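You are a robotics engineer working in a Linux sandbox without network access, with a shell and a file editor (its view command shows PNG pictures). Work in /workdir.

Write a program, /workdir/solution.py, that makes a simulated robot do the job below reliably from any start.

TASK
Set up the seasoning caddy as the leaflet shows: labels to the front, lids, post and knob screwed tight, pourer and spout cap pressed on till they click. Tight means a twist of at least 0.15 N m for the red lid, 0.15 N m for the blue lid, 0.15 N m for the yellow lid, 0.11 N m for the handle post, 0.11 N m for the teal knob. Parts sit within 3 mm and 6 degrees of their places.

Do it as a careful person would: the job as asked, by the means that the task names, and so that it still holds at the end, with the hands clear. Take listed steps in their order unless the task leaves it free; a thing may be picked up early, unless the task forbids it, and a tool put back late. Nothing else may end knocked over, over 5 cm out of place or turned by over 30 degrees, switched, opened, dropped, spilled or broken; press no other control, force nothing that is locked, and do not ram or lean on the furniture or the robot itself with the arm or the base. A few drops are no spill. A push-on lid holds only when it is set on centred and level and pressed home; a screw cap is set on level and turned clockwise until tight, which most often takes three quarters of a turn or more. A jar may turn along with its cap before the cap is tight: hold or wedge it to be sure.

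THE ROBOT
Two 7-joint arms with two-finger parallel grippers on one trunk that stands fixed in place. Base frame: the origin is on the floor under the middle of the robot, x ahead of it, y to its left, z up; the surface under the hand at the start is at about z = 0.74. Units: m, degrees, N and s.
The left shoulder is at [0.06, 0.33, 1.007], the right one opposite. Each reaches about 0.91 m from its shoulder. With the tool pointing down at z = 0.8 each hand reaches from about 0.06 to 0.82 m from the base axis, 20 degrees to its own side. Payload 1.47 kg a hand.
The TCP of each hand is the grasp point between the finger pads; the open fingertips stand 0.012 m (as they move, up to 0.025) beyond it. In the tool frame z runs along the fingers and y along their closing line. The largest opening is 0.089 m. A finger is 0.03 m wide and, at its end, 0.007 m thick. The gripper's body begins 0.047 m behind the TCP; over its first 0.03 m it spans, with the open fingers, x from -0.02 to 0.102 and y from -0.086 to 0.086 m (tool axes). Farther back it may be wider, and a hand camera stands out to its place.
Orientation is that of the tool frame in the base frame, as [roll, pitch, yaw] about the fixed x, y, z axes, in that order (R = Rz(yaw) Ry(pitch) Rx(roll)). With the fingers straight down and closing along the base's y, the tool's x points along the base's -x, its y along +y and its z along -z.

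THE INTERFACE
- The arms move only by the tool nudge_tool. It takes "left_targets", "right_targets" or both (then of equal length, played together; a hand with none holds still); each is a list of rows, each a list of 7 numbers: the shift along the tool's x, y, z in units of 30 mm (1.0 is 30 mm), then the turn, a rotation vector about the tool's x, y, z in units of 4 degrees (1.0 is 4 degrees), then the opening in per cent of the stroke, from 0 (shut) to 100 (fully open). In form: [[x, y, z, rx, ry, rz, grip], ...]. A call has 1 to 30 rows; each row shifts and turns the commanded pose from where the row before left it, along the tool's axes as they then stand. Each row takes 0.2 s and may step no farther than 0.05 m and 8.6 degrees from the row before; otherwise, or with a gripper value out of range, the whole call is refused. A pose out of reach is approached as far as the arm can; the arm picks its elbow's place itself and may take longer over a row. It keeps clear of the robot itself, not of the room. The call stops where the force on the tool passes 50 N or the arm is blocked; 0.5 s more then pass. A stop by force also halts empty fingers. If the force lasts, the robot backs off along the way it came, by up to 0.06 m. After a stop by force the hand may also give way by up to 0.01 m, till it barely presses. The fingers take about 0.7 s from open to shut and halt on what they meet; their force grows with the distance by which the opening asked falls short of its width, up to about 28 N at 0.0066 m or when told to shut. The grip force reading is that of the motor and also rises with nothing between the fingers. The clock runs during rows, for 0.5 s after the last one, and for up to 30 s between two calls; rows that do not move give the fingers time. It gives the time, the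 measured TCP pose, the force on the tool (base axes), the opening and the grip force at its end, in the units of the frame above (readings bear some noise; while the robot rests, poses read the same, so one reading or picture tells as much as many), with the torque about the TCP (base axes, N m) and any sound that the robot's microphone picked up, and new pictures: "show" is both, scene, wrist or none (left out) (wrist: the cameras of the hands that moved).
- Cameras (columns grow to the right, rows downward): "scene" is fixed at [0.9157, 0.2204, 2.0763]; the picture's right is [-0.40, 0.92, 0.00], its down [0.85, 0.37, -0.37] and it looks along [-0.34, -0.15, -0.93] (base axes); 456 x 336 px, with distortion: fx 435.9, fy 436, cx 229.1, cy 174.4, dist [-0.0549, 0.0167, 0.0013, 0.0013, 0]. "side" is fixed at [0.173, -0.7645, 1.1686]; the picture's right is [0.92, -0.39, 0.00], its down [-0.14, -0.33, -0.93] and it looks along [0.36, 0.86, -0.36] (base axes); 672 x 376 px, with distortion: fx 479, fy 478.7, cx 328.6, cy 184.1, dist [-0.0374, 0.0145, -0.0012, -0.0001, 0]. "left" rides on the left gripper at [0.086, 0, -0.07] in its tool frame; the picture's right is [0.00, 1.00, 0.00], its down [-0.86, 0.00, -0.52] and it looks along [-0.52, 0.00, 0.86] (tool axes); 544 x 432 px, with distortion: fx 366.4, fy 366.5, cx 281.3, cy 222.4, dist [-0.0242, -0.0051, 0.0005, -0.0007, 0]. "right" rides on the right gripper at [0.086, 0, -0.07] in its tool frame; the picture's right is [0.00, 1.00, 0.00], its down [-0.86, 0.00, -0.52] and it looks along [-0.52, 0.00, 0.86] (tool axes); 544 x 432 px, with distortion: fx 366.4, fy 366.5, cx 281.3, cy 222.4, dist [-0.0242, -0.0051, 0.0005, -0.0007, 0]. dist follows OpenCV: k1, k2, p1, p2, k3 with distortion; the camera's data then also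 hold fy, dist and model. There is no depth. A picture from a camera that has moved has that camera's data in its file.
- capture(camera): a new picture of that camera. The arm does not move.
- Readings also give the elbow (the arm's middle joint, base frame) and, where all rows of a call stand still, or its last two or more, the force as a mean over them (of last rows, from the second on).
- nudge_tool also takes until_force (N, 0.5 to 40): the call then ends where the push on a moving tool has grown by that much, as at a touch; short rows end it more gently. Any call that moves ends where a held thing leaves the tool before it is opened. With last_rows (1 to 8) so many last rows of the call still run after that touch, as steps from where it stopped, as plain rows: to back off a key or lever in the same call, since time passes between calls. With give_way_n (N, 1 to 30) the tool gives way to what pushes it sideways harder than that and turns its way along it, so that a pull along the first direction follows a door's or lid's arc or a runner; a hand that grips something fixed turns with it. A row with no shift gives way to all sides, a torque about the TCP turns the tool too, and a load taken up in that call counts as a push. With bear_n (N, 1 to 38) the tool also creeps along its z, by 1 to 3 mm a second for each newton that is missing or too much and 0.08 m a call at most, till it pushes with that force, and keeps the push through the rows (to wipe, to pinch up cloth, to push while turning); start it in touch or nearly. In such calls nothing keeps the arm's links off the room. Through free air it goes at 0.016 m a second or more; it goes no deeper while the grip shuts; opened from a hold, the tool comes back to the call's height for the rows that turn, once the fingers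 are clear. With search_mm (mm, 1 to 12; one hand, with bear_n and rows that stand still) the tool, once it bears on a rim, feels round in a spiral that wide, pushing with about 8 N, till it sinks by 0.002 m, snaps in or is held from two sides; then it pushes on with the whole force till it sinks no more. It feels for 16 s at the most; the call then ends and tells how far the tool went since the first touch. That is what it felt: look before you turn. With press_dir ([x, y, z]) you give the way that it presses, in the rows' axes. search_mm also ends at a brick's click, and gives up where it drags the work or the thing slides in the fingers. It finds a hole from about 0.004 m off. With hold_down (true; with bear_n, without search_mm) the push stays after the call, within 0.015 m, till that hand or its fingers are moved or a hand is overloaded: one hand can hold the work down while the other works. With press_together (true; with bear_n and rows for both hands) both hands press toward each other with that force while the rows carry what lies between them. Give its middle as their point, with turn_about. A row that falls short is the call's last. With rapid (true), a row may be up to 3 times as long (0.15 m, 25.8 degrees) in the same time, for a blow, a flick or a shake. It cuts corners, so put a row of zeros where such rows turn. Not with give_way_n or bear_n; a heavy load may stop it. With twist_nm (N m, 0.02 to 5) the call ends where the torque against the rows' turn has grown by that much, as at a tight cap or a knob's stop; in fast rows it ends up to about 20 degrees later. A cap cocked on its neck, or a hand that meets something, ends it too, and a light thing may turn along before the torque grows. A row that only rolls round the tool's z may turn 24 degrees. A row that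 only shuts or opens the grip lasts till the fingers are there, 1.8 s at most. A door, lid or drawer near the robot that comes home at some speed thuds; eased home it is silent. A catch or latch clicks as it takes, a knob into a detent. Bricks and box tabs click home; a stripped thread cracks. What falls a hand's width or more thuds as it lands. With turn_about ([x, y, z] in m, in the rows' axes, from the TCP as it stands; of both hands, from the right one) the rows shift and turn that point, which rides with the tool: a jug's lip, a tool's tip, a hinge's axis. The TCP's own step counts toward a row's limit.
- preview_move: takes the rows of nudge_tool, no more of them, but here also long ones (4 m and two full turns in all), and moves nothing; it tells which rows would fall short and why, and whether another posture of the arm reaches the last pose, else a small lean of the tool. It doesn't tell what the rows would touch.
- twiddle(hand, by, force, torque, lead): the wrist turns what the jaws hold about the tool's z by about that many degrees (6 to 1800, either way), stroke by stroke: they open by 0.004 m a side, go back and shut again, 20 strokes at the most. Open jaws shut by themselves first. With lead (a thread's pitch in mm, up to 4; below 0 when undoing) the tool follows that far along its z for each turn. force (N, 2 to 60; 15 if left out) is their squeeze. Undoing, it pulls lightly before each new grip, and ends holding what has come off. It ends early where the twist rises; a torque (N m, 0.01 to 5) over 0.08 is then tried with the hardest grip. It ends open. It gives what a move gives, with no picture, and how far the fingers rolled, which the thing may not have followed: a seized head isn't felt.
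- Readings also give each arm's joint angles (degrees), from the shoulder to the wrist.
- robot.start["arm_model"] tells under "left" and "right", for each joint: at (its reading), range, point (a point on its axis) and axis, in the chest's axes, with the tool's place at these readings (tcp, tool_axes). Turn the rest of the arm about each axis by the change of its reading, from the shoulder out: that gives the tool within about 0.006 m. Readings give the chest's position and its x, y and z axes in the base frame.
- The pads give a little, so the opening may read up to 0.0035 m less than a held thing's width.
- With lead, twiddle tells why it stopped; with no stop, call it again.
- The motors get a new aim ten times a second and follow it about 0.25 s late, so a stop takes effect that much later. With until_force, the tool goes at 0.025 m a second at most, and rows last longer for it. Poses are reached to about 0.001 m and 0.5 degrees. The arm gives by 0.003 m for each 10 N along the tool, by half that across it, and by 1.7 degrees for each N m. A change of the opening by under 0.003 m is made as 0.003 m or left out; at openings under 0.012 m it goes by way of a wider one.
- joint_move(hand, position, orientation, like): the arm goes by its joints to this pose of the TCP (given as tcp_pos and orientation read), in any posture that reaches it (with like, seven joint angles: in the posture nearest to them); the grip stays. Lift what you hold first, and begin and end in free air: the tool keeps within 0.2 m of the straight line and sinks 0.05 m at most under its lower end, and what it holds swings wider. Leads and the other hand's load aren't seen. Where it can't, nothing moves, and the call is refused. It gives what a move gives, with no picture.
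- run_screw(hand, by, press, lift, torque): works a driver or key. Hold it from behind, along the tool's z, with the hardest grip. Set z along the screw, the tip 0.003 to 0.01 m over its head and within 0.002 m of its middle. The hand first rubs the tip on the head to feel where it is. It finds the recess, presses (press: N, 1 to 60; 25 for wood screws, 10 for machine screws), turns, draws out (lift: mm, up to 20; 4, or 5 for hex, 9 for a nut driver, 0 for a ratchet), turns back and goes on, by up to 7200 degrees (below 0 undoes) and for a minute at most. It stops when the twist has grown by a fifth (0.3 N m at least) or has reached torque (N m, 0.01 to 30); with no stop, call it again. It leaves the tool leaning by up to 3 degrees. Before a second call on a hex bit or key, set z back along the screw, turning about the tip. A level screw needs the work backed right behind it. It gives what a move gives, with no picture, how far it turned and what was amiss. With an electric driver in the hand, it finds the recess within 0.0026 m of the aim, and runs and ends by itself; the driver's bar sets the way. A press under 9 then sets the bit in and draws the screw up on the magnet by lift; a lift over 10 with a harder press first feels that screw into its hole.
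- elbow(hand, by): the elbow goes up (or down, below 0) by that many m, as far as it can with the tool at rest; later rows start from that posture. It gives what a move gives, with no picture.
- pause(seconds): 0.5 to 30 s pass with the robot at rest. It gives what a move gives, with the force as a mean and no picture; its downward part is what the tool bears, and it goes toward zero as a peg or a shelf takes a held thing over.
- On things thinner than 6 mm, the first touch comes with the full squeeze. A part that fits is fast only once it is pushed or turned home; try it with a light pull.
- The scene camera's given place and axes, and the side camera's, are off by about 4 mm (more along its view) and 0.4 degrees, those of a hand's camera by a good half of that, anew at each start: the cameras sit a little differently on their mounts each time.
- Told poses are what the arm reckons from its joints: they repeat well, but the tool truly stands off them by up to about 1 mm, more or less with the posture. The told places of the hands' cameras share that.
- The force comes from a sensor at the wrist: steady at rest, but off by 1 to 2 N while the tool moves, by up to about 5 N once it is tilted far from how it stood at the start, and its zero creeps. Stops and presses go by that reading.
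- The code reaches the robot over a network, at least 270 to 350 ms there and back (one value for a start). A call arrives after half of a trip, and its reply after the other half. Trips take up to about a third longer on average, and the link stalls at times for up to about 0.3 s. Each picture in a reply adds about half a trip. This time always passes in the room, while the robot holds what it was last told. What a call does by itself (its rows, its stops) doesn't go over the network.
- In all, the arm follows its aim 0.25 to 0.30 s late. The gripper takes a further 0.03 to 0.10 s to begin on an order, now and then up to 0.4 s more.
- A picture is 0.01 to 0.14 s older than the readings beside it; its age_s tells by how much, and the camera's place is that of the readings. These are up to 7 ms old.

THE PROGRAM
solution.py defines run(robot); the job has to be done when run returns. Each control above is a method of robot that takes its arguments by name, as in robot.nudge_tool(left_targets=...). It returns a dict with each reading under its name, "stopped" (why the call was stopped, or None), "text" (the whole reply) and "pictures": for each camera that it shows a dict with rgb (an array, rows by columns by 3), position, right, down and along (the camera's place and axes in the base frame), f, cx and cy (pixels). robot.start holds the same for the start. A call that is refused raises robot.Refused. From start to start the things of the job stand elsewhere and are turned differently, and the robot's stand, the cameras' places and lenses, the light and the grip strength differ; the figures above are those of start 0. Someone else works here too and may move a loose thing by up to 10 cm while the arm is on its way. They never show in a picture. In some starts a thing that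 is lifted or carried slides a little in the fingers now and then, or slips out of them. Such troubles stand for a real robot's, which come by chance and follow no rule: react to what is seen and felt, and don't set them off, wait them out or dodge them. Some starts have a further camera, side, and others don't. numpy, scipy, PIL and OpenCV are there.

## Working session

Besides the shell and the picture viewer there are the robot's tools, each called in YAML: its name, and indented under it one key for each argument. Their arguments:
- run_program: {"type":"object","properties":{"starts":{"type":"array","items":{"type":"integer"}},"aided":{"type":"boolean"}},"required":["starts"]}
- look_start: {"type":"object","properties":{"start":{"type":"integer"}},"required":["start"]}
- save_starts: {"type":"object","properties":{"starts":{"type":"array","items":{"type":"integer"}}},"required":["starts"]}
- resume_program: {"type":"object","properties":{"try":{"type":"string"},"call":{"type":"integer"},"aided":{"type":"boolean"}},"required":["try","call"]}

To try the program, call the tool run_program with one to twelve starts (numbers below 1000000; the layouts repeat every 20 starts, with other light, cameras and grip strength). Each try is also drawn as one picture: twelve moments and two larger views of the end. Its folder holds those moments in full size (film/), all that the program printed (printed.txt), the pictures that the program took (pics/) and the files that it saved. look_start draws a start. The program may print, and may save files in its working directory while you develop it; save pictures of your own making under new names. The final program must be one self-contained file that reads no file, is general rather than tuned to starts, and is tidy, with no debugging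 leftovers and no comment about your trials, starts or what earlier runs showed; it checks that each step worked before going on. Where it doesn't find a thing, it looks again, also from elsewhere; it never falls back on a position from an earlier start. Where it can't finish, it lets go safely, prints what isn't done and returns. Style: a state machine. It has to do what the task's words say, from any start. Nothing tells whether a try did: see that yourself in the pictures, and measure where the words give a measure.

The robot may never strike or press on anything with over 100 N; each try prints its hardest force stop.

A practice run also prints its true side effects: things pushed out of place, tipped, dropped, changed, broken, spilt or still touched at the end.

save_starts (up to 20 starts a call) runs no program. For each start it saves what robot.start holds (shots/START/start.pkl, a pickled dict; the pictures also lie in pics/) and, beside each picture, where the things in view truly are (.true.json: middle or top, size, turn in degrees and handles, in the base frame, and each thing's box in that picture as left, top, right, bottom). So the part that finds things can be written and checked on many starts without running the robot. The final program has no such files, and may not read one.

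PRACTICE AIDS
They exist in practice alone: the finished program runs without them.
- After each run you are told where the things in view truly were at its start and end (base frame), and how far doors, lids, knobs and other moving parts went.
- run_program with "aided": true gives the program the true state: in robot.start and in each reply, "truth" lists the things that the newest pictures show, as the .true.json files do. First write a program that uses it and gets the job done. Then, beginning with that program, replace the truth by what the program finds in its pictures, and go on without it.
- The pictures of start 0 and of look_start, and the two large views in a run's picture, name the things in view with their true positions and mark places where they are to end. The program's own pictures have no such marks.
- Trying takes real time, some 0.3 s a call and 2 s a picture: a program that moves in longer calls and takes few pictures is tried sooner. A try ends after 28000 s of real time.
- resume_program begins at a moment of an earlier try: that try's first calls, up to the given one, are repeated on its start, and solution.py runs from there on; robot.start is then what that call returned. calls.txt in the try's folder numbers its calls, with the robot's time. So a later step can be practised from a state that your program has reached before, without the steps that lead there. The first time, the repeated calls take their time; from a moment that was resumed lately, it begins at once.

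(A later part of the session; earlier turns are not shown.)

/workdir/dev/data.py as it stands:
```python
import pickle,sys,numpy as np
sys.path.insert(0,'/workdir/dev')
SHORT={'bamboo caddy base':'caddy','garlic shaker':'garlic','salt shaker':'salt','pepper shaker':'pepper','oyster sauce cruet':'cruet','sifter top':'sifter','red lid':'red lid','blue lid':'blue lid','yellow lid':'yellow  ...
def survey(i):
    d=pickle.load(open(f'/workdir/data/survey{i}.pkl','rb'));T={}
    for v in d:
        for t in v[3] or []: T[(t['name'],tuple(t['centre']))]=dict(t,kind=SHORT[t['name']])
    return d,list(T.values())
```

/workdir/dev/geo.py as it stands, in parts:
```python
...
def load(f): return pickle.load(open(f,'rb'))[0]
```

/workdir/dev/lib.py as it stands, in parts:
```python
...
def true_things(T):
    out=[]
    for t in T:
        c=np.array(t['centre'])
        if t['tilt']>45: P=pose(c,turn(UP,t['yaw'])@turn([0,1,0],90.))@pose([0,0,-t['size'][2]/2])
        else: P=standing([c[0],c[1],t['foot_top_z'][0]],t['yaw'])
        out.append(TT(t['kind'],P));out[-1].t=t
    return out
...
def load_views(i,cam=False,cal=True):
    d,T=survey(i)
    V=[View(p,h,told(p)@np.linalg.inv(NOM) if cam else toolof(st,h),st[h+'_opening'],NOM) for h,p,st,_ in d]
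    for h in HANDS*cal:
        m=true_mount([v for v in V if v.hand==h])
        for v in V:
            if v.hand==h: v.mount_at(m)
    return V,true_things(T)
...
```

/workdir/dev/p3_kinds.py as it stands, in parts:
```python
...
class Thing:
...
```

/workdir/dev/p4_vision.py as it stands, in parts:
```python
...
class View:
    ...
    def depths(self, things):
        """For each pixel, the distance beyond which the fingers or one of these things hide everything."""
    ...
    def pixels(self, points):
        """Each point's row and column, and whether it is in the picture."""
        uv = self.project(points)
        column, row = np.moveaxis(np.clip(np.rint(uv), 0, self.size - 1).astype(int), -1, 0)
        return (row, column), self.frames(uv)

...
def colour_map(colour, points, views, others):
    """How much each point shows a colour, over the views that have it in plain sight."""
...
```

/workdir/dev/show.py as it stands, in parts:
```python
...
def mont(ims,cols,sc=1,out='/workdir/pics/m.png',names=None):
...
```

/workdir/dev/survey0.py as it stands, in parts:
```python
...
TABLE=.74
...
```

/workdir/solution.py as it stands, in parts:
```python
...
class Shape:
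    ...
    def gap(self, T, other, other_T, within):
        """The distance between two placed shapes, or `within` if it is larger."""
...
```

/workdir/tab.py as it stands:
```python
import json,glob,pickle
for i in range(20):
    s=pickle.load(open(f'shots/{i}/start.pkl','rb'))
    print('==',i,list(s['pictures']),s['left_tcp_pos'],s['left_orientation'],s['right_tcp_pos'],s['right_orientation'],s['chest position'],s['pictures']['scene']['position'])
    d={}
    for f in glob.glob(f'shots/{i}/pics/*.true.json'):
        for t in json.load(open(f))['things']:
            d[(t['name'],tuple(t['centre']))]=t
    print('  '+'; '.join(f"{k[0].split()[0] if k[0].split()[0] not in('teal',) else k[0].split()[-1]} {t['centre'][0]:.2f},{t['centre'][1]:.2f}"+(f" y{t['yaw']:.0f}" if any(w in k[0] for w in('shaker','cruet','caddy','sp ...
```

```bash
cd /workdir && cat dev/ex.py dev/show.py && python3 tab.py | head -80; ls runs; ls runs/018_start19 runs/014_start5 | head -60
```

```text
import pickle
np.set_printoptions(precision=4,suppress=True,linewidth=160)
class X:
    def __init__(s,robot):
        s.r=robot;s.st=robot.start
        s.A={h:Arm(pickle.load(open('/workdir/shots/0/start.pkl','rb')) if 'arm_model' not in robot.start else robot.start,h) for h in HANDS}
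        s.g={h:100.*min(1,s.st[h+'_opening']/.0889) for h in HANDS};s.T={}
        s.upd(robot.start)
    def upd(s,r):
        seen={}
        for t in r.get('truth') or []: seen.setdefault(t['name'],[]).append(t)
        s.T.update(seen)
    def t(s,n,near=None):
        L=[v for k,v in s.T.items() if n in k][0]
        t=L[0] if near is None else min(L,key=lambda t:np.linalg.norm(np.array(t['centre'][:2])-near[:2]))
        return np.array(t['centre']),t['yaw'],t
    def see(s,*names,cam='scene',near=None,save=None):
        r=s.r.capture(camera=cam);s.upd(r)
        if save: cv2.imwrite(save+'.png',r['pictures'][cam]['rgb'][:,:,::-1]);pickle.dump((r['pictures'][cam],r.get('truth')),open(save+'.pkl','wb'))
        for n in names:
            t=s.t(n,near)[2];print('   T',n,t['centre'],t['yaw'],t['tilt'],t['foot_top_z'],{k:v for k,v in t.items() if k not in('name','centre','yaw','tilt','foot_top_z','size','box')} or '')
    def pose(s,h): return np.array(s.st[h+'_tcp_pos']),Rotation.from_euler('xyz',s.st[h+'_orientation'],degrees=True).as_matrix()
    def rep(s,h,tag):
        st=s.st;p,R=s.pose(h)
        extra=[l for l in st['text'].split('\n') if not l.startswith(('left_','right_','time','chest','left joints','right joints'))]
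        print(tag,'t',st['time'],p,'yaw %.1f'%math.degrees(math.atan2(R[1,0],R[0,0])),'F',st[h+'_ft_force'],'M',st[h+'_moment'],'w',st[h+'_opening'],st[h+'_grasp_force'],extra or '')
    def go(s,h,p,R):
        q,l=s.A[h].postures(np.array(p,float),R);q0=np.array(s.st[h+'_joint angles'])
        q=q[np.argmin(abs(l)+0.1*abs(q-q0)[:,[0,2]].sum(1))]
        s.st=s.r.joint_move(hand=h,position=[float(v) for v in p],orientation=Rotation.from_matrix(R).as_euler('xyz',degrees=True).tolist(),like=q.tolist())
        if s.st['stopped']: s.rep(h,'go')
    def lin(s,h,p,R=None,step=.02,ang=8,tag=None,**k):
        p0,R0=s.pose(h);R=R0 if R is None else R;rv=rotvec(R0.T@R);p=np.array(p,float)
        n=min(30,max(1,math.ceil(np.linalg.norm(p-p0)/step),math.ceil(np.degrees(np.linalg.norm(rv))/ang)));rows=[]
        for i in range(n):
            rows.append([*((R0@Rotation.from_rotvec(rv*i/n).as_matrix()).T@(p-p0)/n/.03).tolist(),*(np.degrees(rv)/n/4).tolist(),s.g[h]])
        s.st=s.r.nudge_tool(**{h+'_targets':rows},**k)
        if tag or s.st['stopped']: s.rep(h,tag or 'lin')
    def dz(s,h,d,**k): s.lin(h,s.pose(h)[0]+d*UP,**k)
    def still(s,h,n=2,tag='still',**k):
        s.st=s.r.nudge_tool(**{h+'_targets':[[0,0,0,0,0,0,s.g[h]]]*n},**k);s.rep(h,tag)
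    def spin(s,h,deg,n,dz=0,tag='spin',**k):
        s.st=s.r.nudge_tool(**{h+'_targets':[[0,0,dz/n/.03,0,0,deg/n/4,s.g[h]]]*n},**k);s.rep(h,tag)
    def grip(s,h,w,tag=None):
        s.g[h]=min(100.,w/.0889*100);s.st=s.r.nudge_tool(**{h+'_targets':[[0,0,0,0,0,0,s.g[h]]]})
        if tag: s.rep(h,tag)
    def tw(s,h,**k):
        s.st=s.r.twiddle(hand=h,**k);s.rep(h,'twiddle');s.g[h]=s.st[h+'_opening']/.0889*100
    def cad(s,x,y,z):
        c,a,_=s.t('caddy');return np.array([c[0],c[1],z])+x*heading(a)+y*heading(a+90)
    def pick(s,h,c,yaw,z,w,hi=.95):
        s.grip(h,w);s.go(h,[c[0],c[1],hi],pointing_down(yaw));s.lin(h,[c[0],c[1],z],pointing_down(yaw));s.grip(h,0,'gripped');s.lin(h,[c[0],c[1],hi],tag='lifted')
import cv2,numpy as np
def mont(ims,cols,sc=1,out='/workdir/pics/m.png',names=None):
    ims=[cv2.resize(np.ascontiguousarray(i[:,:,::-1]) if i.ndim==3 else cv2.cvtColor(i,cv2.COLOR_GRAY2BGR),None,fx=sc,fy=sc,interpolation=cv2.INTER_CUBIC if sc>1 else cv2.INTER_AREA) for i in ims]
    if names:
        for i,n in zip(ims,names): cv2.putText(i,str(n),(3,14),0,.5,(0,255,255),1)
    H=max(i.shape[0] for i in ims);W=max(i.shape[1] for i in ims)
    ims=[cv2.copyMakeBorder(i,0,H-i.shape[0],0,W-i.shape[1],0) for i in ims]
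    while len(ims)%cols: ims.append(ims[0]*0)
    cv2.imwrite(out,np.vstack([np.hstack(ims[r:r+cols]) for r in range(0,len(ims),cols)]))
== 0 ['scene', 'right', 'left', 'side'] [0.4831, 0.0978, 1.0542] [-180.0, -0.1, -179.9] [0.4165, -0.2018, 1.0429] [-180.0, 0.1, 180.0] [-0.0001, 0.0, 1.0069] [0.9157 0.2204 2.0763]
  bamboo 0.63,0.00 y-91; black 0.52,-0.17; blue 0.44,-0.00; garlic 0.40,0.27 y2; green 0.58,-0.20; handle 0.54,-0.12; oyster 0.63,0.25 y-1; pepper 0.50,0.42 y-24; red 0.45,-0.08; salt 0.53,0.22 y51; sifter 0.46,-0.21; sifter 0.49,0.29; sifter 0.52,-0.04; knob 0.58,-0.27; spoon 0.52,-0.39 y-115; yellow 0.47,0.10
== 1 ['scene', 'right', 'left', 'side'] [0.4552, 0.0841, 1.0093] [180.0, 0.0, -180.0] [0.4108, -0.2132, 1.0583] [-180.0, 0.1, 180.0] [-0.0001, 0.0001, 1.0071] [ 0.2542 -0.0352  1.767 ]
  bamboo 0.50,0.05 y93; black 0.40,-0.10; blue 0.33,0.01; garlic 0.31,0.16 y80; green 0.41,-0.15; handle 0.60,-0.22; oyster 0.33,0.36 y159; pepper 0.39,0.15 y-106; red 0.46,-0.21; salt 0.41,0.35 y-154; sifter 0.30,-0.24; sifter 0.61,0.13; sifter 0.65,0.26; knob 0.36,-0.23; spoon 0.32,-0.32 y-71; yellow 0.34,0.08
== 2 ['scene', 'right', 'left', 'side'] [0.4159, 0.2034, 1.0362] [-180.0, 0.0, -180.0] [0.4242, -0.1842, 1.0675] [-180.0, 0.0, -180.0] [0.0, 0.0002, 1.0071] [0.1253 0.0975 2.0797]
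  bamboo 0.66,-0.04 y-91; black 0.55,-0.07 T90; blue 0.49,0.01; garlic 0.62,0.20 y-138; green 0.52,-0.15; handle 0.63,-0.28; oyster 0.73,0.33 y48; pepper 0.45,0.39 y156; red 0.41,-0.04; salt 0.52,0.30 y-62; sifter 0.35,-0.04; sifter 0.54,0.12; sifter 0.55,-0.01; knob 0.45,-0.23; spoon 0.48,-0.31 y-95; yellow 0.47,0.12
== 3 ['scene', 'right', 'left', 'side'] [0.4133, 0.2077, 1.0639] [180.0, 0.1, 179.9] [0.4461, -0.1215, 1.0387] [180.0, 0.0, -180.0] [-0.0001, -0.0001, 1.007] [-0.0325  0.007   1.4913]
  bamboo 0.53,0.06 y-83; black 0.45,-0.20; blue 0.30,0.10; garlic 0.32,0.42 y-124; green 0.41,-0.03; handle 0.54,-0.14; oyster 0.53,0.39 y-81; pepper 0.37,0.33 y119; red 0.30,-0.01; salt 0.41,0.13 y-93; sifter 0.35,-0.16; sifter 0.46,0.27; sifter 0.59,0.27; knob 0.54,-0.26; spoon 0.30,-0.30 y-83; yellow 0.30,0.19
== 4 ['scene', 'right', 'left', 'side'] [0.4957, 0.2962, 1.0123] [-180.0, 0.1, -179.9] [0.4297, -0.1723, 1.0486] [-180.0, 0.1, -180.0] [0.0, -0.0, 1.0072] [0.1938 0.0745 1.7472]
  bamboo 0.61,0.13 y91; black 0.35,-0.12; blue 0.43,0.06; garlic 0.44,0.35 y-12; green 0.50,-0.08; handle 0.65,-0.15; oyster 0.39,0.22 y-33; pepper 0.56,0.37 y17; red 0.44,-0.09; salt 0.65,0.41 y82; sifter 0.48,-0.01; sifter 0.50,0.09; sifter 0.54,-0.15; knob 0.41,-0.18; spoon 0.50,-0.27 y-115; yellow 0.39,0.14
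== 5 ['scene', 'right', 'left', 'side'] [0.3926, 0.2449, 1.0955] [-180.0, 0.0, 180.0] [0.4491, -0.112, 1.0275] [-180.0, 0.0, 180.0] [0.0, -0.0001, 1.007] [0.4981 0.239  2.1404]
  bamboo 0.59,0.13 y-90; black 0.43,-0.03; blue 0.40,0.10; garlic 0.45,0.47 y11; green 0.52,-0.09; handle 0.69,-0.01; oyster 0.40,0.32 y77; pepper 0.69,0.08 y161; red 0.43,0.03; salt 0.59,0.43 y20; sifter 0.49,0.28; sifter 0.67,0.44; sifter 0.68,-0.07; knob 0.41,-0.11; spoon 0.49,-0.26 y-82; yellow 0.44,0.21
== 6 ['scene', 'right', 'left', 'side'] [0.4298, 0.1716, 1.0119] [180.0, 0.0, -180.0] [0.4363, -0.156, 1.0641] [180.0, 0.1, 179.9] [0.0001, -0.0001, 1.007] [0.7819 0.1958 1.7367]
  bamboo 0.64,0.05 y-87; black 0.41,-0.15; blue 0.43,0.02; garlic 0.48,0.13 y5; green 0.50,-0.20; handle 0.68,-0.25; oyster 0.70,0.38 y26; pepper 0.46,0.23 y3; red 0.45,-0.06; salt 0.52,0.29 y-177; sifter 0.37,0.21; sifter 0.53,-0.07; sifter 0.70,0.28; knob 0.58,-0.22; spoon 0.56,-0.35 y-76; yellow 0.40,0.12
== 7 ['scene', 'right', 'left', 'side'] [0.4402, 0.1418, 1.0647] [179.8, -0.1, -180.0] [0.4079, -0.219, 1.0556] [180.0, 0.0, -180.0] [-0.0, 0.0, 1.007] [ 0.1202 -0.0334  1.8318]
  bamboo 0.59,-0.01 y-100; black 0.44,-0.05; blue 0.40,0.04; garlic 0.35,0.39 y156; green 0.43,-0.15; handle 0.57,-0.24; oyster 0.51,0.25 y89; pepper 0.40,0.24 y-179; red 0.37,-0.06; salt 0.44,0.44 y-166; sifter 0.34,-0.20; sifter 0.36,-0.38; sifter 0.47,0.07; knob 0.46,-0.26; spoon 0.36,-0.30 y-77; yellow 0.37,0.15
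== 8 ['scene', 'right', 'left', 'side'] [0.4774, 0.2028, 0.9892] [180.0, 0.1, -180.0] [0.4319, -0.1667, 1.0051] [-180.0, 0.0, -180.0] [-0.0001, -0.0001, 1.0072] [ 0.1711 -0.16    1.7674]
  bamboo 0.48,0.09 y-98; black 0.38,-0.21; blue 0.27,0.02; garlic 0.33,0.46 y-110; green 0.35,-0.13; handle 0.54,-0.22; oyster 0.50,0.32 y18; pepper 0.38,0.38 y163; red 0.34,0.11; salt 0.52,0.47 y122; sifter 0.33,-0.02; sifter 0.46,-0.19; sifter 0.52,-0.28; knob 0.30,-0.20; spoon 0.32,-0.31 y-120; yellow 0.35,0.19
== 9 ['scene', 'right', 'left', 'side'] [0.3967, 0.2387, 1.0524] [-179.8, 0.0, -179.9] [0.4468, -0.1206, 0.991] [180.0, 0.0, 180.0] [-0.0001, 0.0, 1.0072] [0.0568 0.0625 1.783 ]
  bamboo 0.48,0.08 y-78; black 0.29,-0.11 T90; blue 0.26,0.04; garlic 0.26,0.34 y-12; green 0.36,-0.05; handle 0.51,-0.19; oyster 0.36,0.33 y164; pepper 0.28,0.26 y-141; red 0.27,-0.03; salt 0.53,0.48 y68; sifter 0.24,0.44; sifter 0.26,-0.20; sifter 0.34,0.06; knob 0.35,-0.17; spoon 0.34,-0.28 y-75; yellow 0.33,0.18
== 10 ['scene', 'right', 'left', 'side'] [0.4399, 0.1429, 1.056] [-180.0, 0.0, 180.0] [0.4056, -0.2228, 1.0305] [180.0, 0.0, -180.0] [-0.0, -0.0, 1.007] [ 0.1061 -0.2118  1.7508]
  bamboo 0.47,0.09 y81; black 0.28,-0.13; blue 0.29,0.06; garlic 0.58,0.38 y-30; green 0.34,-0.07; handle 0.54,-0.16; oyster 0.29,0.39 y-174; pepper 0.33,0.22 y-82; red 0.27,-0.08; salt 0.25,0.23 y56; sifter 0.45,-0.16; sifter 0.47,0.33; sifter 0.63,-0.18; knob 0.44,-0.25; spoon 0.29,-0.30 y-111; yellow 0.25,0.16
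== 11 ['scene', 'right', 'left', 'side'] [0.4266, 0.1794, 1.0171] [180.0, 0.0, 180.0] [0.4223, -0.1906, 1.0308] [179.9, 0.2, 179.9] [0.0001, -0.0001, 1.0071] [ 0.1086 -0.1212  1.7653]
  bamboo 0.50,0.02 y-104; black 0.26,-0.09 T90; blue 0.31,0.07; garlic 0.47,0.40 y-143; green 0.34,-0.11; handle 0.56,-0.20; oyster 0.33,0.44 y-83; pepper 0.29,0.32 y42; red 0.29,-0.01; salt 0.40,0.24 y-14; sifter 0.23,0.11; sifter 0.26,0.42; sifter 0.47,0.27; knob 0.47,-0.22; spoon 0.36,-0.34 y-74; yellow 0.31,0.15
== 12 ['scene', 'right', 'left', 'side'] [0.3706, 0.2779, 1.0926] [179.9, 0.0, -179.9] [0.3819, -0.0861, 1.068] [180.0, 0.0, -179.9] [-0.0001, -0.0, 1.0069] [0.6699 0.1949 1.78  ]
  bamboo 0.52,0.03 y-82; black 0.34,-0.12 T90; blue 0.30,0.03; garlic 0.44,0.51 y-111; green 0.39,-0.08; handle 0.58,-0.22; oyster 0.50,0.43 y101; pepper 0.57,0.32 y-160; red 0.40,-0.01; salt 0.39,0.38 y20; sifter 0.28,-0.22; sifter 0.33,0.49; sifter 0.47,0.30; knob 0.38,-0.18; spoon 0.41,-0.28 y-85; yellow 0.38,0.12
== 13 ['scene', 'right', 'left', 'side'] [0.3883, 0.2521, 1.0952] [-179.9, 0.0, -179.9] [0.4809, -0.1102, 1.0199] [179.9, 0.0, 179.9] [-0.0001, -0.0, 1.0069] [ 0.0544 -0.0102  1.7818]
  bamboo 0.47,0.09 y-84; black 0.26,-0.16; blue 0.27,0.06; garlic 0.25,0.30 y108; green 0.33,-0.08; handle 0.53,-0.23; oyster 0.31,0.39 y-33; pepper 0.35,0.47 y15; red 0.25,-0.03; salt 0.52,0.46 y-12; sifter 0.32,0.27; sifter 0.34,0.01; sifter 0.35,-0.14; knob 0.44,-0.18; spoon 0.36,-0.30 y-123; yellow 0.31,0.17
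== 14 ['scene', 'right', 'left', 'side'] [0.404, 0.2251, 1.0543] [-179.9, 0.1, -180.0] [0.3653, -0.1416, 1.0864] [179.9, 0.0, 180.0] [0.0, 0.0, 1.0071] [0.0609 0.2572 2.1309]
  bamboo 0.49,0.02 y-103; black 0.24,-0.08 T90; blue 0.25,0.04; garlic 0.28,0.49 y47; green 0.35,-0.09; handle 0.52,-0.23; oyster 0.27,0.30 y-155; pepper 0.36,0.29 y-104; red 0.34,0.06; salt 0.45,0.36 y-20; sifter 0.32,-0.02; sifter 0.33,0.13; sifter 0.43,0.23; knob 0.33,-0.16; spoon 0.37,-0.31 y-73; yellow 0.26,0.21
== 15 ['scene', 'right', 'left', 'side'] [0.4301, 0.1713, 1.0001] [-180.0, 0.0, -180.0] [0.5246, -0.2117, 0.9878] [-180.0, 0.0, -179.9] [0.0001, 0.0002, 1.0069] [0.1202 0.2564 2.123 ]
  bamboo 0.54,0.05 y-94; black 0.33,-0.03; blue 0.41,0.10; garlic 0.56,0.31 y-168; green 0.40,-0.11; handle 0.51,-0.24; oyster 0.59,0.42 y21; pepper 0.48,0.33 y91; red 0.33,-0.09; salt 0.41,0.26 y160; sifter 0.33,0.14; sifter 0.42,0.43; sifter 0.51,-0.18; knob 0.31,-0.23; spoon 0.47,-0.34 y-72; yellow 0.32,0.03
== 16 ['scene', 'right', 'left', 'side'] [0.4141, 0.2065, 1.079] [-179.9, -0.1, -180.0] [0.5332, -0.2534, 0.99] [-179.8, 0.0, -179.9] [-0.0, 0.0, 1.007] [ 0.1249 -0.0762  1.7782]
  bamboo 0.49,-0.03 y80; black 0.40,-0.26; blue 0.33,0.13; garlic 0.56,0.36 y30; green 0.34,-0.11; handle 0.47,-0.25; oyster 0.53,0.24 y175; pepper 0.43,0.37 y-142; red 0.34,-0.02; salt 0.25,0.23 y108; sifter 0.37,0.06; sifter 0.40,0.29; sifter 0.41,0.20; knob 0.31,-0.22; spoon 0.39,-0.35 y-129; yellow 0.27,0.06
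== 17 ['scene', 'right', 'left', 'side'] [0.4488, 0.11, 1.0129] [180.0, -0.1, -179.9] [0.4207, -0.1924, 1.0616] [-180.0, 0.1, -180.0] [0.0, 0.0, 1.0069] [0.7293 0.225  1.8134]
  bamboo 0.65,0.01 y-80; black 0.46,-0.10 T90; blue 0.43,-0.01; garlic 0.45,0.19 y-31; green 0.52,-0.13; handle 0.56,-0.20; oyster 0.58,0.26 y30; pepper 0.43,0.36 y-134; red 0.51,-0.02; salt 0.41,0.45 y-28; sifter 0.41,-0.19; sifter 0.50,0.10; sifter 0.63,-0.35; knob 0.48,-0.27; spoon 0.44,-0.36 y-128; yellow 0.44,0.10
== 18 ['scene', 'right', 'left', 'side'] [0.5506, 0.3338, 1.0301] [-180.0, 0.1, 180.0] [0.3859, -0.0688, 1.0626] [-180.0, 0.0, -180.0] [0.0001, 0.0, 1.0068] [0.2968 0.1935 1.8169]
  bamboo 0.59,0.17 y-71; black 0.39,-0.10 T90; blue 0.38,0.14; garlic 0.43,0.31 y74; green 0.45,-0.05; handle 0.61,-0.06; oyster 0.68,0.44 y52; pepper 0.48,0.42 y177; red 0.34,0.03; salt 0.44,0.49 y-3; sifter 0.44,0.08; sifter 0.46,-0.23; sifter 0.54,-0.17; knob 0.53,-0.05; spoon 0.36,-0.25 y-98; yellow 0.39,0.21
== 19 ['scene', 'right', 'left', 'side'] [0.435, 0.244, 1.0371] [-179.9, 0.1, 179.9] [0.4419, -0.1374, 1.0606] [180.0, 0.0, -179.9] [-0.0002, -0.0, 1.0069] [-0.1071 -0.115   2.1271]
  bamboo 0.49,0.09 y89; black 0.33,0.04; blue 0.30,0.12; garlic 0.29,0.27 y85; green 0.37,-0.07; handle 0.43,-0.18; oyster 0.41,0.31 y-58; pepper 0.53,0.34 y-84; red 0.28,0.05; salt 0.23,0.34 y-58; sifter 0.33,0.36; sifter 0.36,0.21; sifter 0.38,-0.01; knob 0.27,-0.11; spoon 0.39,-0.29 y-67; yellow 0.28,0.20
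002_start0
003_start0
004_start5
005_start5
006_start5
007_start5
008_start5
009_start5
010_start5
011_start5
012_start5
013_start5
014_start5
015_start5
016_start0
016_start1
016_start2
016_start3
017_start10
017_start11
017_start12
017_start13
017_start14
017_start15
017_start4
017_start5
017_start6
017_start7
017_start8
017_start9
018_start16
018_start17
018_start18
018_start19
runs/014_start5:
calls.txt
done_knob.pkl
done_knob.png
film
film.png
hold_spoon.pkl
hold_spoon.png
pics
printed.txt
solution.py
spoon0.pkl
spoon0.png
spoon1.pkl
spoon1.png
spoon2.pkl
spoon2.png
spoon3.pkl
spoon3.png

runs/018_start19:
calls.txt
film
film.png
pics
printed.txt
solution.py
survey.pkl
```

View /workdir/start0/pics/000_scene.png

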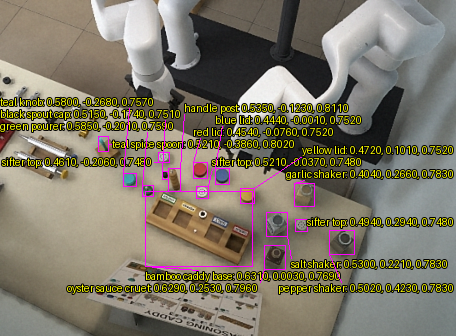

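```bash
cd /workdir && export OMP_NUM_THREADS=1 OPENBLAS_NUM_THREADS=1 && cat > /tmp/a.py <<'E'
exec(open('/workdir/dev/lib.py').read())
V,TH=load_views(12)
mont([np.clip(v.image,0,255).astype(np.uint8) for v in V],4,.72,names=range(20))
d,_=survey(12)
print(d[0][2].keys()); print(d[2][2]['text'])
print(d[0][1].keys())
E
python3 /tmp/a.py; cat runs/014_start5/printed.txt | tail -30; head -20 runs/014_start5/calls.txt
```

```text
dict_keys(['stopped', 'text', 'time', 'left_tcp_pos', 'left_orientation', 'left_ft_force', 'left_moment', 'left_opening', 'left_grasp_force', 'left_joint angles', 'left_elbow', 'right_tcp_pos', 'right_orientation', 'right_ft_force', 'right_moment', 'right_opening', 'right_grasp_force', 'right_joint angles', 'right_elbow', 'chest position', 'chest axes', 'arm_model'])
time: 4.3
left_tcp_pos: [0.3706, 0.2779, 1.0926]
left_orientation: [179.9, 0.0, -179.9]
left_ft_force: [-0.2, 0.2, 0.0]
left_moment: [-0.03, -0.03, 0.0]
left_opening: 0.0888
left_grasp_force: 0.0
left_joint angles: [36.1, -33.7, -18.6, 124.9, -10.3, 87.5, -159.0]
left_elbow: [-0.0279, 0.4152, 1.2778]
right_tcp_pos: [0.3625, -0.18, 1.0699]
right_orientation: [-179.9, -7.8, -0.1]
right_ft_force: [0.0, 0.3, 0.3]
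right_moment: [-0.04, 0.02, 0.0]
right_opening: 0.0888
right_grasp_force: 0.1
right_joint angles: [30.2, -33.5, -1.0, 132.1, -4.4, 74.6, 30.4]
right_elbow: [-0.0421, -0.3901, 1.28]
chest position: [-0.0001, -0.0, 1.0069]
chest axes: [[1.0, 0.0, 0.0], [0.0, 1.0, 0.0], [0.0, 0.0, 1.0]]
dict_keys(['position', 'right', 'down', 'along', 'f', 'cx', 'cy', 'fy', 'dist', 'model', 'age_s', 'rgb'])
twiddle t 729.0 [0.6064 0.1339 0.9448] yaw 159.5 F [-0.1, -0.2, -0.1] M [0.02, 0.0, 0.01] w 0.0615 0.1 ['fingers rolled: 1100.0', 'strokes: 7']
   T knob [0.606, 0.134, 0.919] 0.0 0 [0.902, 0.936] 
   T post [0.606, 0.134, 0.841] 97.0 0 [0.77, 0.912] 
[0.02, 0.02, 0.04, 0.03, 0.01, 0.02, 0.02, 0.03, 0.02, 0.02, 0.02, 0.02, 0.01, 0.03, 0.02, 0.02] [179.6, -0.4, 135.7]
   T knob [0.606, 0.134, 0.918] -24.0 0 [0.901, 0.935] 
   T post [0.606, 0.134, 0.841] 97.0 0 [0.77, 0.912] 
   T caddy [0.586, 0.134, 0.769] -90.0 0 [0.74, 0.798] 
gripped t 804.7 [ 0.4871 -0.2556  0.8623] yaw 8.0 F [0.0, 0.1, -0.3] M [-0.03, -0.01, 0.0] w 0.0275 28.0 
lifted t 807.0 [ 0.4876 -0.2548  0.9999] yaw 8.0 F [-0.3, 0.3, -0.8] M [-0.03, -0.07, -0.01] w 0.0275 27.6 
   T spoon [0.489, -0.255, 0.94] -82.0 0 [0.883, 0.997] 
1 3.8 s joint_move
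2 4.3 s capture
3 5.5 s nudge_tool
4 6.8 s nudge_tool
5 10.7 s joint_move
6 13.4 s nudge_tool
7 15.4 s nudge_tool
8 18.1 s nudge_tool
9 20.6 s joint_move
10 22.7 s nudge_tool
11 23.1 s capture
12 26.5 s nudge_tool
13 26.9 s capture
14 28.4 s nudge_tool
15 30.6 s nudge_tool
16 31.1 s capture
17 31.6 s capture
18 33.1 s nudge_tool
19 34.4 s nudge_tool
20 37.2 s joint_move
```

View /workdir/pics/m.png

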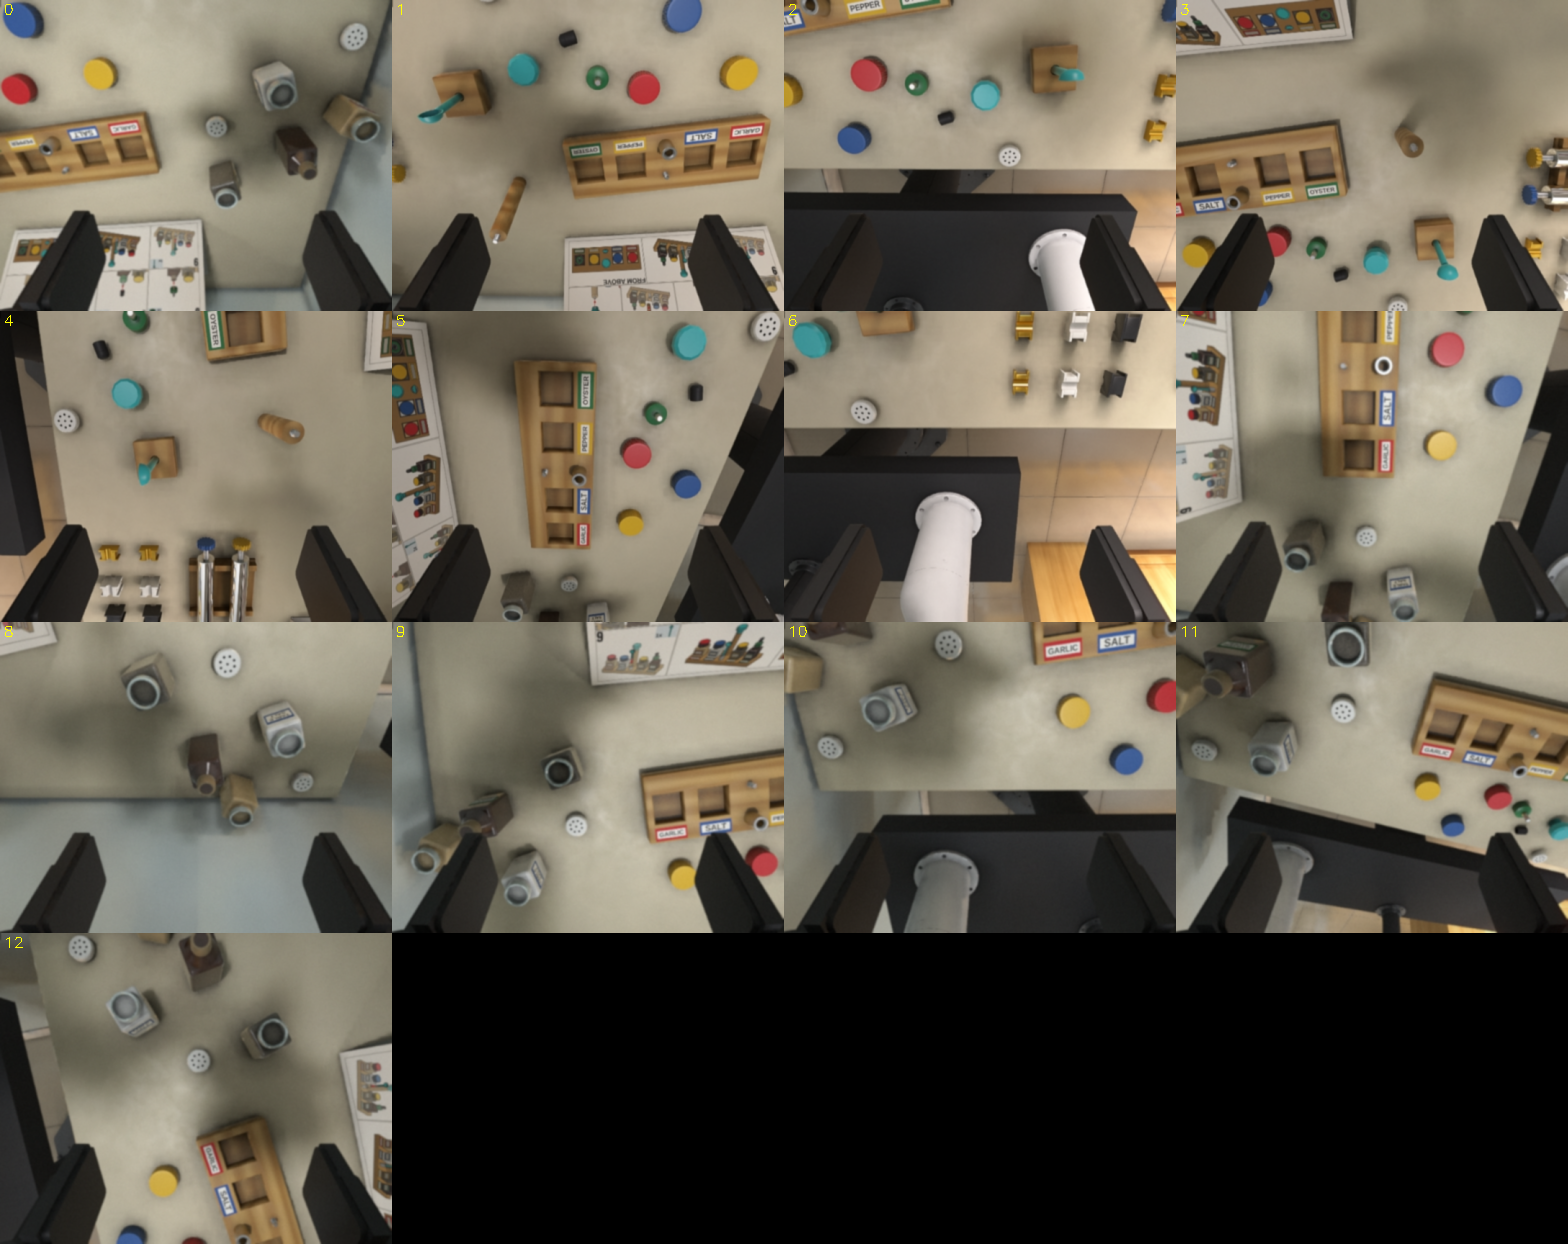

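```bash
cd /workdir && export OMP_NUM_THREADS=1 OPENBLAS_NUM_THREADS=1 && cat > /tmp/a.py <<'E'
exec(open('/workdir/dev/lib.py').read())
R=sum((pickle.load(open(f,'rb')) for f in glob.glob('/workdir/data/cands*.pkl')),[])
from collections import defaultdict
TH={s:true_things(survey(s)[1]) for s in range(20)}
for kind in SHAPES:
    tr=[];fa=defaultdict(list)
    for s,k,(sc,sup,ag,sh,err,dy,rank),T in R:
        if k!=kind: continue
        score=(sc*sup*ag)**(1/3)
        if err<12: tr.append(score);continue
        th=Thing(k,T)
        hit=[t.kind for t in TH[s] if t.shape.gap(t.pose,th.shape,T,.01)<.002]
        fa[hit[0] if hit else 'free'].append((round(score,2),s,T[:2,3].round(2).tolist()))
    print(kind,'true min %.2f med %.2f'%(min(tr),np.median(tr)),{k:max(v) for k,v in fa.items() if max(v)[0]>.15})
E
python3 /tmp/a.py; for r in 011 012; do echo == $r; sed -n '/^def run/,$p' runs/${r}_start5/solution.py; cat runs/${r}_start5/printed.txt | cut -c1-220; done
```

```text
caddy true min 0.50 med 0.59 {'caddy': (np.float64(0.39), 18, [0.58, 0.19]), 'red lid': (np.float64(0.17), 0, [0.42, 0.06]), 'sifter': (np.float64(0.18), 11, [0.28, 0.12]), 'garlic': (np.float64(0.19), 13, [0.26, 0.12])}
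garlic true min 0.41 med 0.52 {'garlic': (np.float64(0.3), 14, [0.3, 0.47]), 'free': (np.float64(0.17), 5, [0.42, -0.4]), 'pepper': (np.float64(0.38), 11, [0.29, 0.32]), 'cruet': (np.float64(0.27), 11, [0.33, 0.44]), 'caddy': (np.float64(0.21), 18, [0.46, 0.3])}
salt true min 0.38 med 0.52 {'free': (np.float64(0.37), 2, [0.79, 0.07]), 'pepper': (np.float64(0.49), 15, [0.48, 0.33]), 'salt': (np.float64(0.33), 18, [0.45, 0.46]), 'sifter': (np.float64(0.2), 17, [0.43, -0.19])}
pepper true min 0.24 med 0.34 {'garlic': (np.float64(0.31), 18, [0.43, 0.31]), 'pepper': (np.float64(0.19), 8, [0.4, 0.37]), 'free': (np.float64(0.2), 13, [0.77, -0.09]), 'caddy': (np.float64(0.17), 1, [0.42, 0.16]), 'salt': (np.float64(0.29), 10, [0.25, 0.23])}
cruet true min 0.25 med 0.35 {'cruet': (np.float64(0.22), 14, [0.25, 0.31]), 'free': (np.float64(0.25), 5, [0.32, -0.38]), 'pepper': (np.float64(0.19), 9, [0.29, 0.26]), 'salt': (np.float64(0.19), 1, [0.36, 0.34])}
post true min 0.48 med 0.59 {'caddy': (np.float64(0.36), 6, [0.62, 0.04]), 'free': (np.float64(0.35), 19, [0.46, -0.42]), 'spoon': (np.float64(0.32), 16, [0.41, -0.34]), 'post': (np.float64(0.27), 4, [0.63, -0.15])}
spoon true min 0.25 med 0.46 {'knob': (np.float64(0.3), 3, [0.53, -0.24]), 'free': (np.float64(0.28), 19, [0.3, -0.12])}
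knob true min 0.54 med 0.63 {'free': (np.float64(0.26), 9, [0.8, -0.06]), 'knob': (np.float64(0.2), 0, [0.56, -0.26]), 'spoon': (np.float64(0.17), 12, [0.4, -0.29])}
pourer true min 0.44 med 0.49 {'free': (np.float64(0.26), 6, [0.79, -0.18])}
red lid true min 0.49 med 0.59 {'red lid': (np.float64(0.25), 10, [0.28, -0.08]), 'free': (np.float64(0.23), 18, [0.77, 0.07])}
blue lid true min 0.53 med 0.62 {'free': (np.float64(0.3), 14, [0.43, -0.43]), 'blue lid': (np.float64(0.23), 7, [0.39, 0.03]), 'salt': (np.float64(0.18), 18, [0.44, 0.48])}
yellow lid true min 0.53 med 0.67 {'yellow lid': (np.float64(0.23), 0, [0.47, 0.09]), 'free': (np.float64(0.33), 1, [0.75, -0.17])}
sifter true min 0.47 med 0.67 {'free': (np.float64(0.47), 19, [0.5, -0.43]), 'salt': (np.float64(0.44), 16, [0.21, 0.22])}
cap true min 0.47 med 0.60 {'free': (np.float64(0.47), 11, [0.19, 0.41]), 'cruet': (np.float64(0.26), 1, [0.33, 0.37])}
== 011
def run(robot):
    x=X(robot);h='left';x.see();cy=x.t('caddy')[1]
    def ramp(name,px,step,n):
        d=x.cad(px,0,.858);x.grip(h,.056);x.go(h,d+.08*UP,pointing_down(0));x.lin(h,d,pointing_down(0));x.grip(h,0);o=[]
        for i in range(n):
            x.st=robot.nudge_tool(left_targets=[[0,0,0,0,0,step/4,0]]+[[0]*7]*2);o.append((round(wrap(x.st['left_orientation'][2]),1),x.st['left_moment'][2]))
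            ex=[l for l in x.st['text'].split('\n') if not l.startswith(('left','right','time','chest'))]
            if ex:o.append(ex)
        print(o);x.grip(h,.056);x.dz(h,.1);x.see(name,'caddy')
    ramp('blue lid',-.055,-.7,16)
    ramp('red lid',-.125,.7,22)
[(0.7, 0.0), (1.7, -0.01), (2.1, -0.03), (3.0, -0.12), (3.5, -0.12), (4.3, -0.1), (4.9, -0.12), (5.8, -0.16), (6.3, -0.07), (7.2, -0.11), (7.7, -0.07), (8.6, -0.11), (9.1, -0.06), (10.1, -0.07), (10.6, -0.05), (11.6, -0.
   T blue lid [0.586, 0.189, 0.836] 165.0 0 [0.825, 0.848] 
   T caddy [0.586, 0.134, 0.769] -90.0 0 [0.74, 0.798] 
[(-0.5, 0.18), (-1.0, 0.28), (-1.6, 0.29), (-2.4, 0.32), (-3.0, 0.32), (-3.7, 0.36), (-4.3, 0.32), (-5.0, 0.37), (-5.9, 0.46), (-6.4, 0.43), (-7.2, 0.46), (-7.8, 0.44), (-8.5, 0.51), (-9.0, 0.52), (-9.8, 0.5), (-10.5, 0.
   T red lid [0.587, 0.259, 0.836] 123.0 0 [0.825, 0.848] 
   T caddy [0.586, 0.134, 0.769] -90.0 0 [0.74, 0.798] 
== 012
def run(robot):
    x=X(robot);h='left';x.see();cy=x.t('caddy')[1]
    x.go('left',[.35,.3,1.05],pointing_down(0));h='right'
    c,a,_=x.t('pourer');x.pick(h,c,180+60,.769,.05,.95)
    d=x.cad(.125,0,.905);x.go(h,[d[0],d[1],.95],pointing_down(0));x.lin(h,d,pointing_down(0));x.see('pourer',cam=h,save='hold_pourer')
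    x.dz(h,-.04,until_force=3,step=.002,tag='down');x.see('pourer',cam=h)
    for f in(8,16,25,35):
        x.still(h,5,'bear',bear_n=f,give_way_n=2);x.see('pourer',cam=h)
        if 'click' in x.st['text']: break
    x.grip(h,.05);x.dz(h,.08);x.see('pourer','oyster',cam=h,save='done_pourer')
    c,a,_=x.t('black');x.pick(h,c,180+90,.772,.04,.97)
    d=x.cad(.125,0,.93);x.go(h,[d[0],d[1],.97],pointing_down(0));x.lin(h,d,pointing_down(0));x.see('black',cam=h,save='hold_cap')
    x.dz(h,-.04,until_force=3,step=.002,tag='down');x.see('black',cam=h)
    for f in(8,16,25,35):
        x.still(h,5,'bear',bear_n=f,give_way_n=2);x.see('black',cam=h)
        if 'click' in x.st['text']: break
    x.grip(h,.04);x.dz(h,.08);x.see('black','pourer',cam=h,save='done_cap')
    x.go(h,[.35,-.35,1.05],pointing_down(0))
    print(list(x.st))
gripped t 347.9 [ 0.5185 -0.0851  0.7695] yaw -120.0 F [-0.3, -0.1, 0.3] M [0.05, -0.02, -0.01] w 0.0316 27.8 
lifted t 350.8 [ 0.5191 -0.0862  0.949 ] yaw -120.1 F [-0.2, 0.1, -0.3] M [-0.01, -0.02, 0.0] w 0.0316 27.8 
   T pourer [0.585, 0.008, 0.895] 68.0 0 [0.875, 0.914] 
down t 360.2 [0.5857 0.0098 0.8806] yaw 0.0 F [0.4, -0.1, 0.5] M [0.02, -0.03, 0.0] w 0.0316 27.9 ["stopped in row 16 (right hand): the force on the tool changed by as much as was asked; the commanded pose now lies on th
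   T pourer [0.585, 0.01, 0.87] 68.0 0 [0.851, 0.889] 
bear t 362.7 [0.5865 0.0098 0.8804] yaw 0.0 F [-0.8, -0.6, 8.6] M [-0.05, 0.03, -0.01] w 0.0316 27.6 
   T pourer [0.586, 0.01, 0.87] 68.0 0 [0.851, 0.889] 
bear t 365.2 [0.5866 0.0101 0.8803] yaw 0.0 F [-2.3, -1.4, 15.8] M [-0.03, 0.07, 0.0] w 0.0316 27.9 
   T pourer [0.586, 0.01, 0.87] 68.0 0 [0.851, 0.889] 
bear t 367.6 [0.5862 0.0098 0.8788] yaw -0.1 F [-2.7, -1.2, 23.4] M [-0.02, 0.06, -0.06] w 0.0316 27.4 ['heard: snap']
   T pourer [0.586, 0.01, 0.869] 68.0 0 [0.85, 0.888] 
bear t 370.0 [0.5866 0.0099 0.8686] yaw -0.1 F [-1.3, -2.5, 26.9] M [-0.12, 0.01, -0.05] w 0.0313 28.1 
   T pourer [0.586, 0.01, 0.869] 70.0 0 [0.85, 0.888] 
   T pourer [0.586, 0.01, 0.869] 70.0 0 [0.85, 0.888] 
   T oyster [0.586, 0.01, 0.806] -90.0 0 [0.75, 0.862] 
gripped t 383.9 [ 0.4316 -0.0333  0.772 ] yaw -89.9 F [-0.2, -0.1, -0.1] M [0.01, -0.02, 0.0] w 0.0177 27.9 
lifted t 386.8 [ 0.4316 -0.0349  0.9701] yaw -90.0 F [-0.1, 0.0, -1.1] M [0.0, -0.02, 0.0] w 0.0177 28.3 
   T black [0.587, 0.008, 0.908] -16.0 0 [0.897, 0.919] 
down t 395.5 [0.5865 0.0094 0.908 ] yaw 0.3 F [-0.9, 0.2, -0.1] M [0.01, -0.04, -0.01] w 0.0177 28.0 ["stopped in row 14 (right hand): the force on the tool changed by as much as was asked; the commanded pose now lies on
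   T black [0.587, 0.009, 0.887] -16.0 0 [0.876, 0.898] 
bear t 397.9 [0.5865 0.0096 0.9078] yaw 0.3 F [-2.1, -0.5, 8.4] M [0.04, 0.03, 0.0] w 0.0177 27.7 
   T black [0.587, 0.009, 0.887] -16.0 0 [0.876, 0.898] 
bear t 400.4 [0.587  0.0098 0.9078] yaw 0.3 F [-3.1, -2.0, 15.6] M [-0.01, 0.09, -0.01] w 0.0177 28.4 
   T black [0.588, 0.01, 0.887] -16.0 0 [0.876, 0.898] 
bear t 402.9 [0.5861 0.0099 0.9057] yaw 0.3 F [-3.8, -1.5, 23.2] M [0.01, 0.04, -0.01] w 0.0177 28.3 
   T black [0.587, 0.01, 0.886] -16.0 1 [0.875, 0.897] 
bear t 405.4 [0.5863 0.0094 0.8989] yaw 0.2 F [-1.1, -1.0, 30.7] M [-0.05, 0.01, -0.01] w 0.0177 28.1 ['heard: snap']
   T black [0.586, 0.01, 0.885] -15.0 1 [0.874, 0.896] 
   T black [0.586, 0.01, 0.885] -15.0 0 [0.874, 0.896] 
   T pourer [0.586, 0.01, 0.869] 70.0 0 [0.85, 0.888] 
['stopped', 'text', 'time', 'left_tcp_pos', 'left_orientation', 'left_ft_force', 'left_moment', 'left_opening', 'left_grasp_force', 'left_joint angles', 'left_elbow', 'right_tcp_pos', 'right_orientation', 'right_ft_force
```

```bash
cd /workdir && export OMP_NUM_THREADS=1 OPENBLAS_NUM_THREADS=1 && cat > /tmp/a.py <<'E'
exec(open('/workdir/dev/lib.py').read())
ims=[]
for s in range(20):
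    V,TH=load_views(s)
    xs,ys=np.arange(.1,.95,.004),np.arange(-.6,.75,.004)
    g=np.stack(np.broadcast_arrays(xs[:,None],ys,TABLE),-1)
    m=colour_map('table',g,V,[])
    rgb=0;n=1e-3
    for v in V:
        at,inside=v.pixels(g);free=inside&(v.depths([])[at]>.5+0*g[...,0])
        rgb=rgb+free[...,None]*v.image[at];n=n+free
    rgb=(rgb/n[...,None]).clip(0,255).astype(np.uint8)
    ims+=[rgb[::-1,::-1],(m[::-1,::-1]*255).astype(np.uint8)]
mont(ims[:24],4,1.1,names=np.repeat(range(20),2))
E
python3 /tmp/a.py
```

```text
Traceback (most recent call last):
  File "/tmp/a.py", line 14, in <module>
    mont(ims[:24],4,1.1,names=np.repeat(range(20),2))
    ~~~~^^^^^^^^^^^^^^^^^^^^^^^^^^^^^^^^^^^^^^^^^^^^^
  File "/workdir/dev/show.py", line 4, in mont
    if names:
       ^^^^^
ValueError: The truth value of an array with more than one element is ambiguous. Use a.any() or a.all()
```

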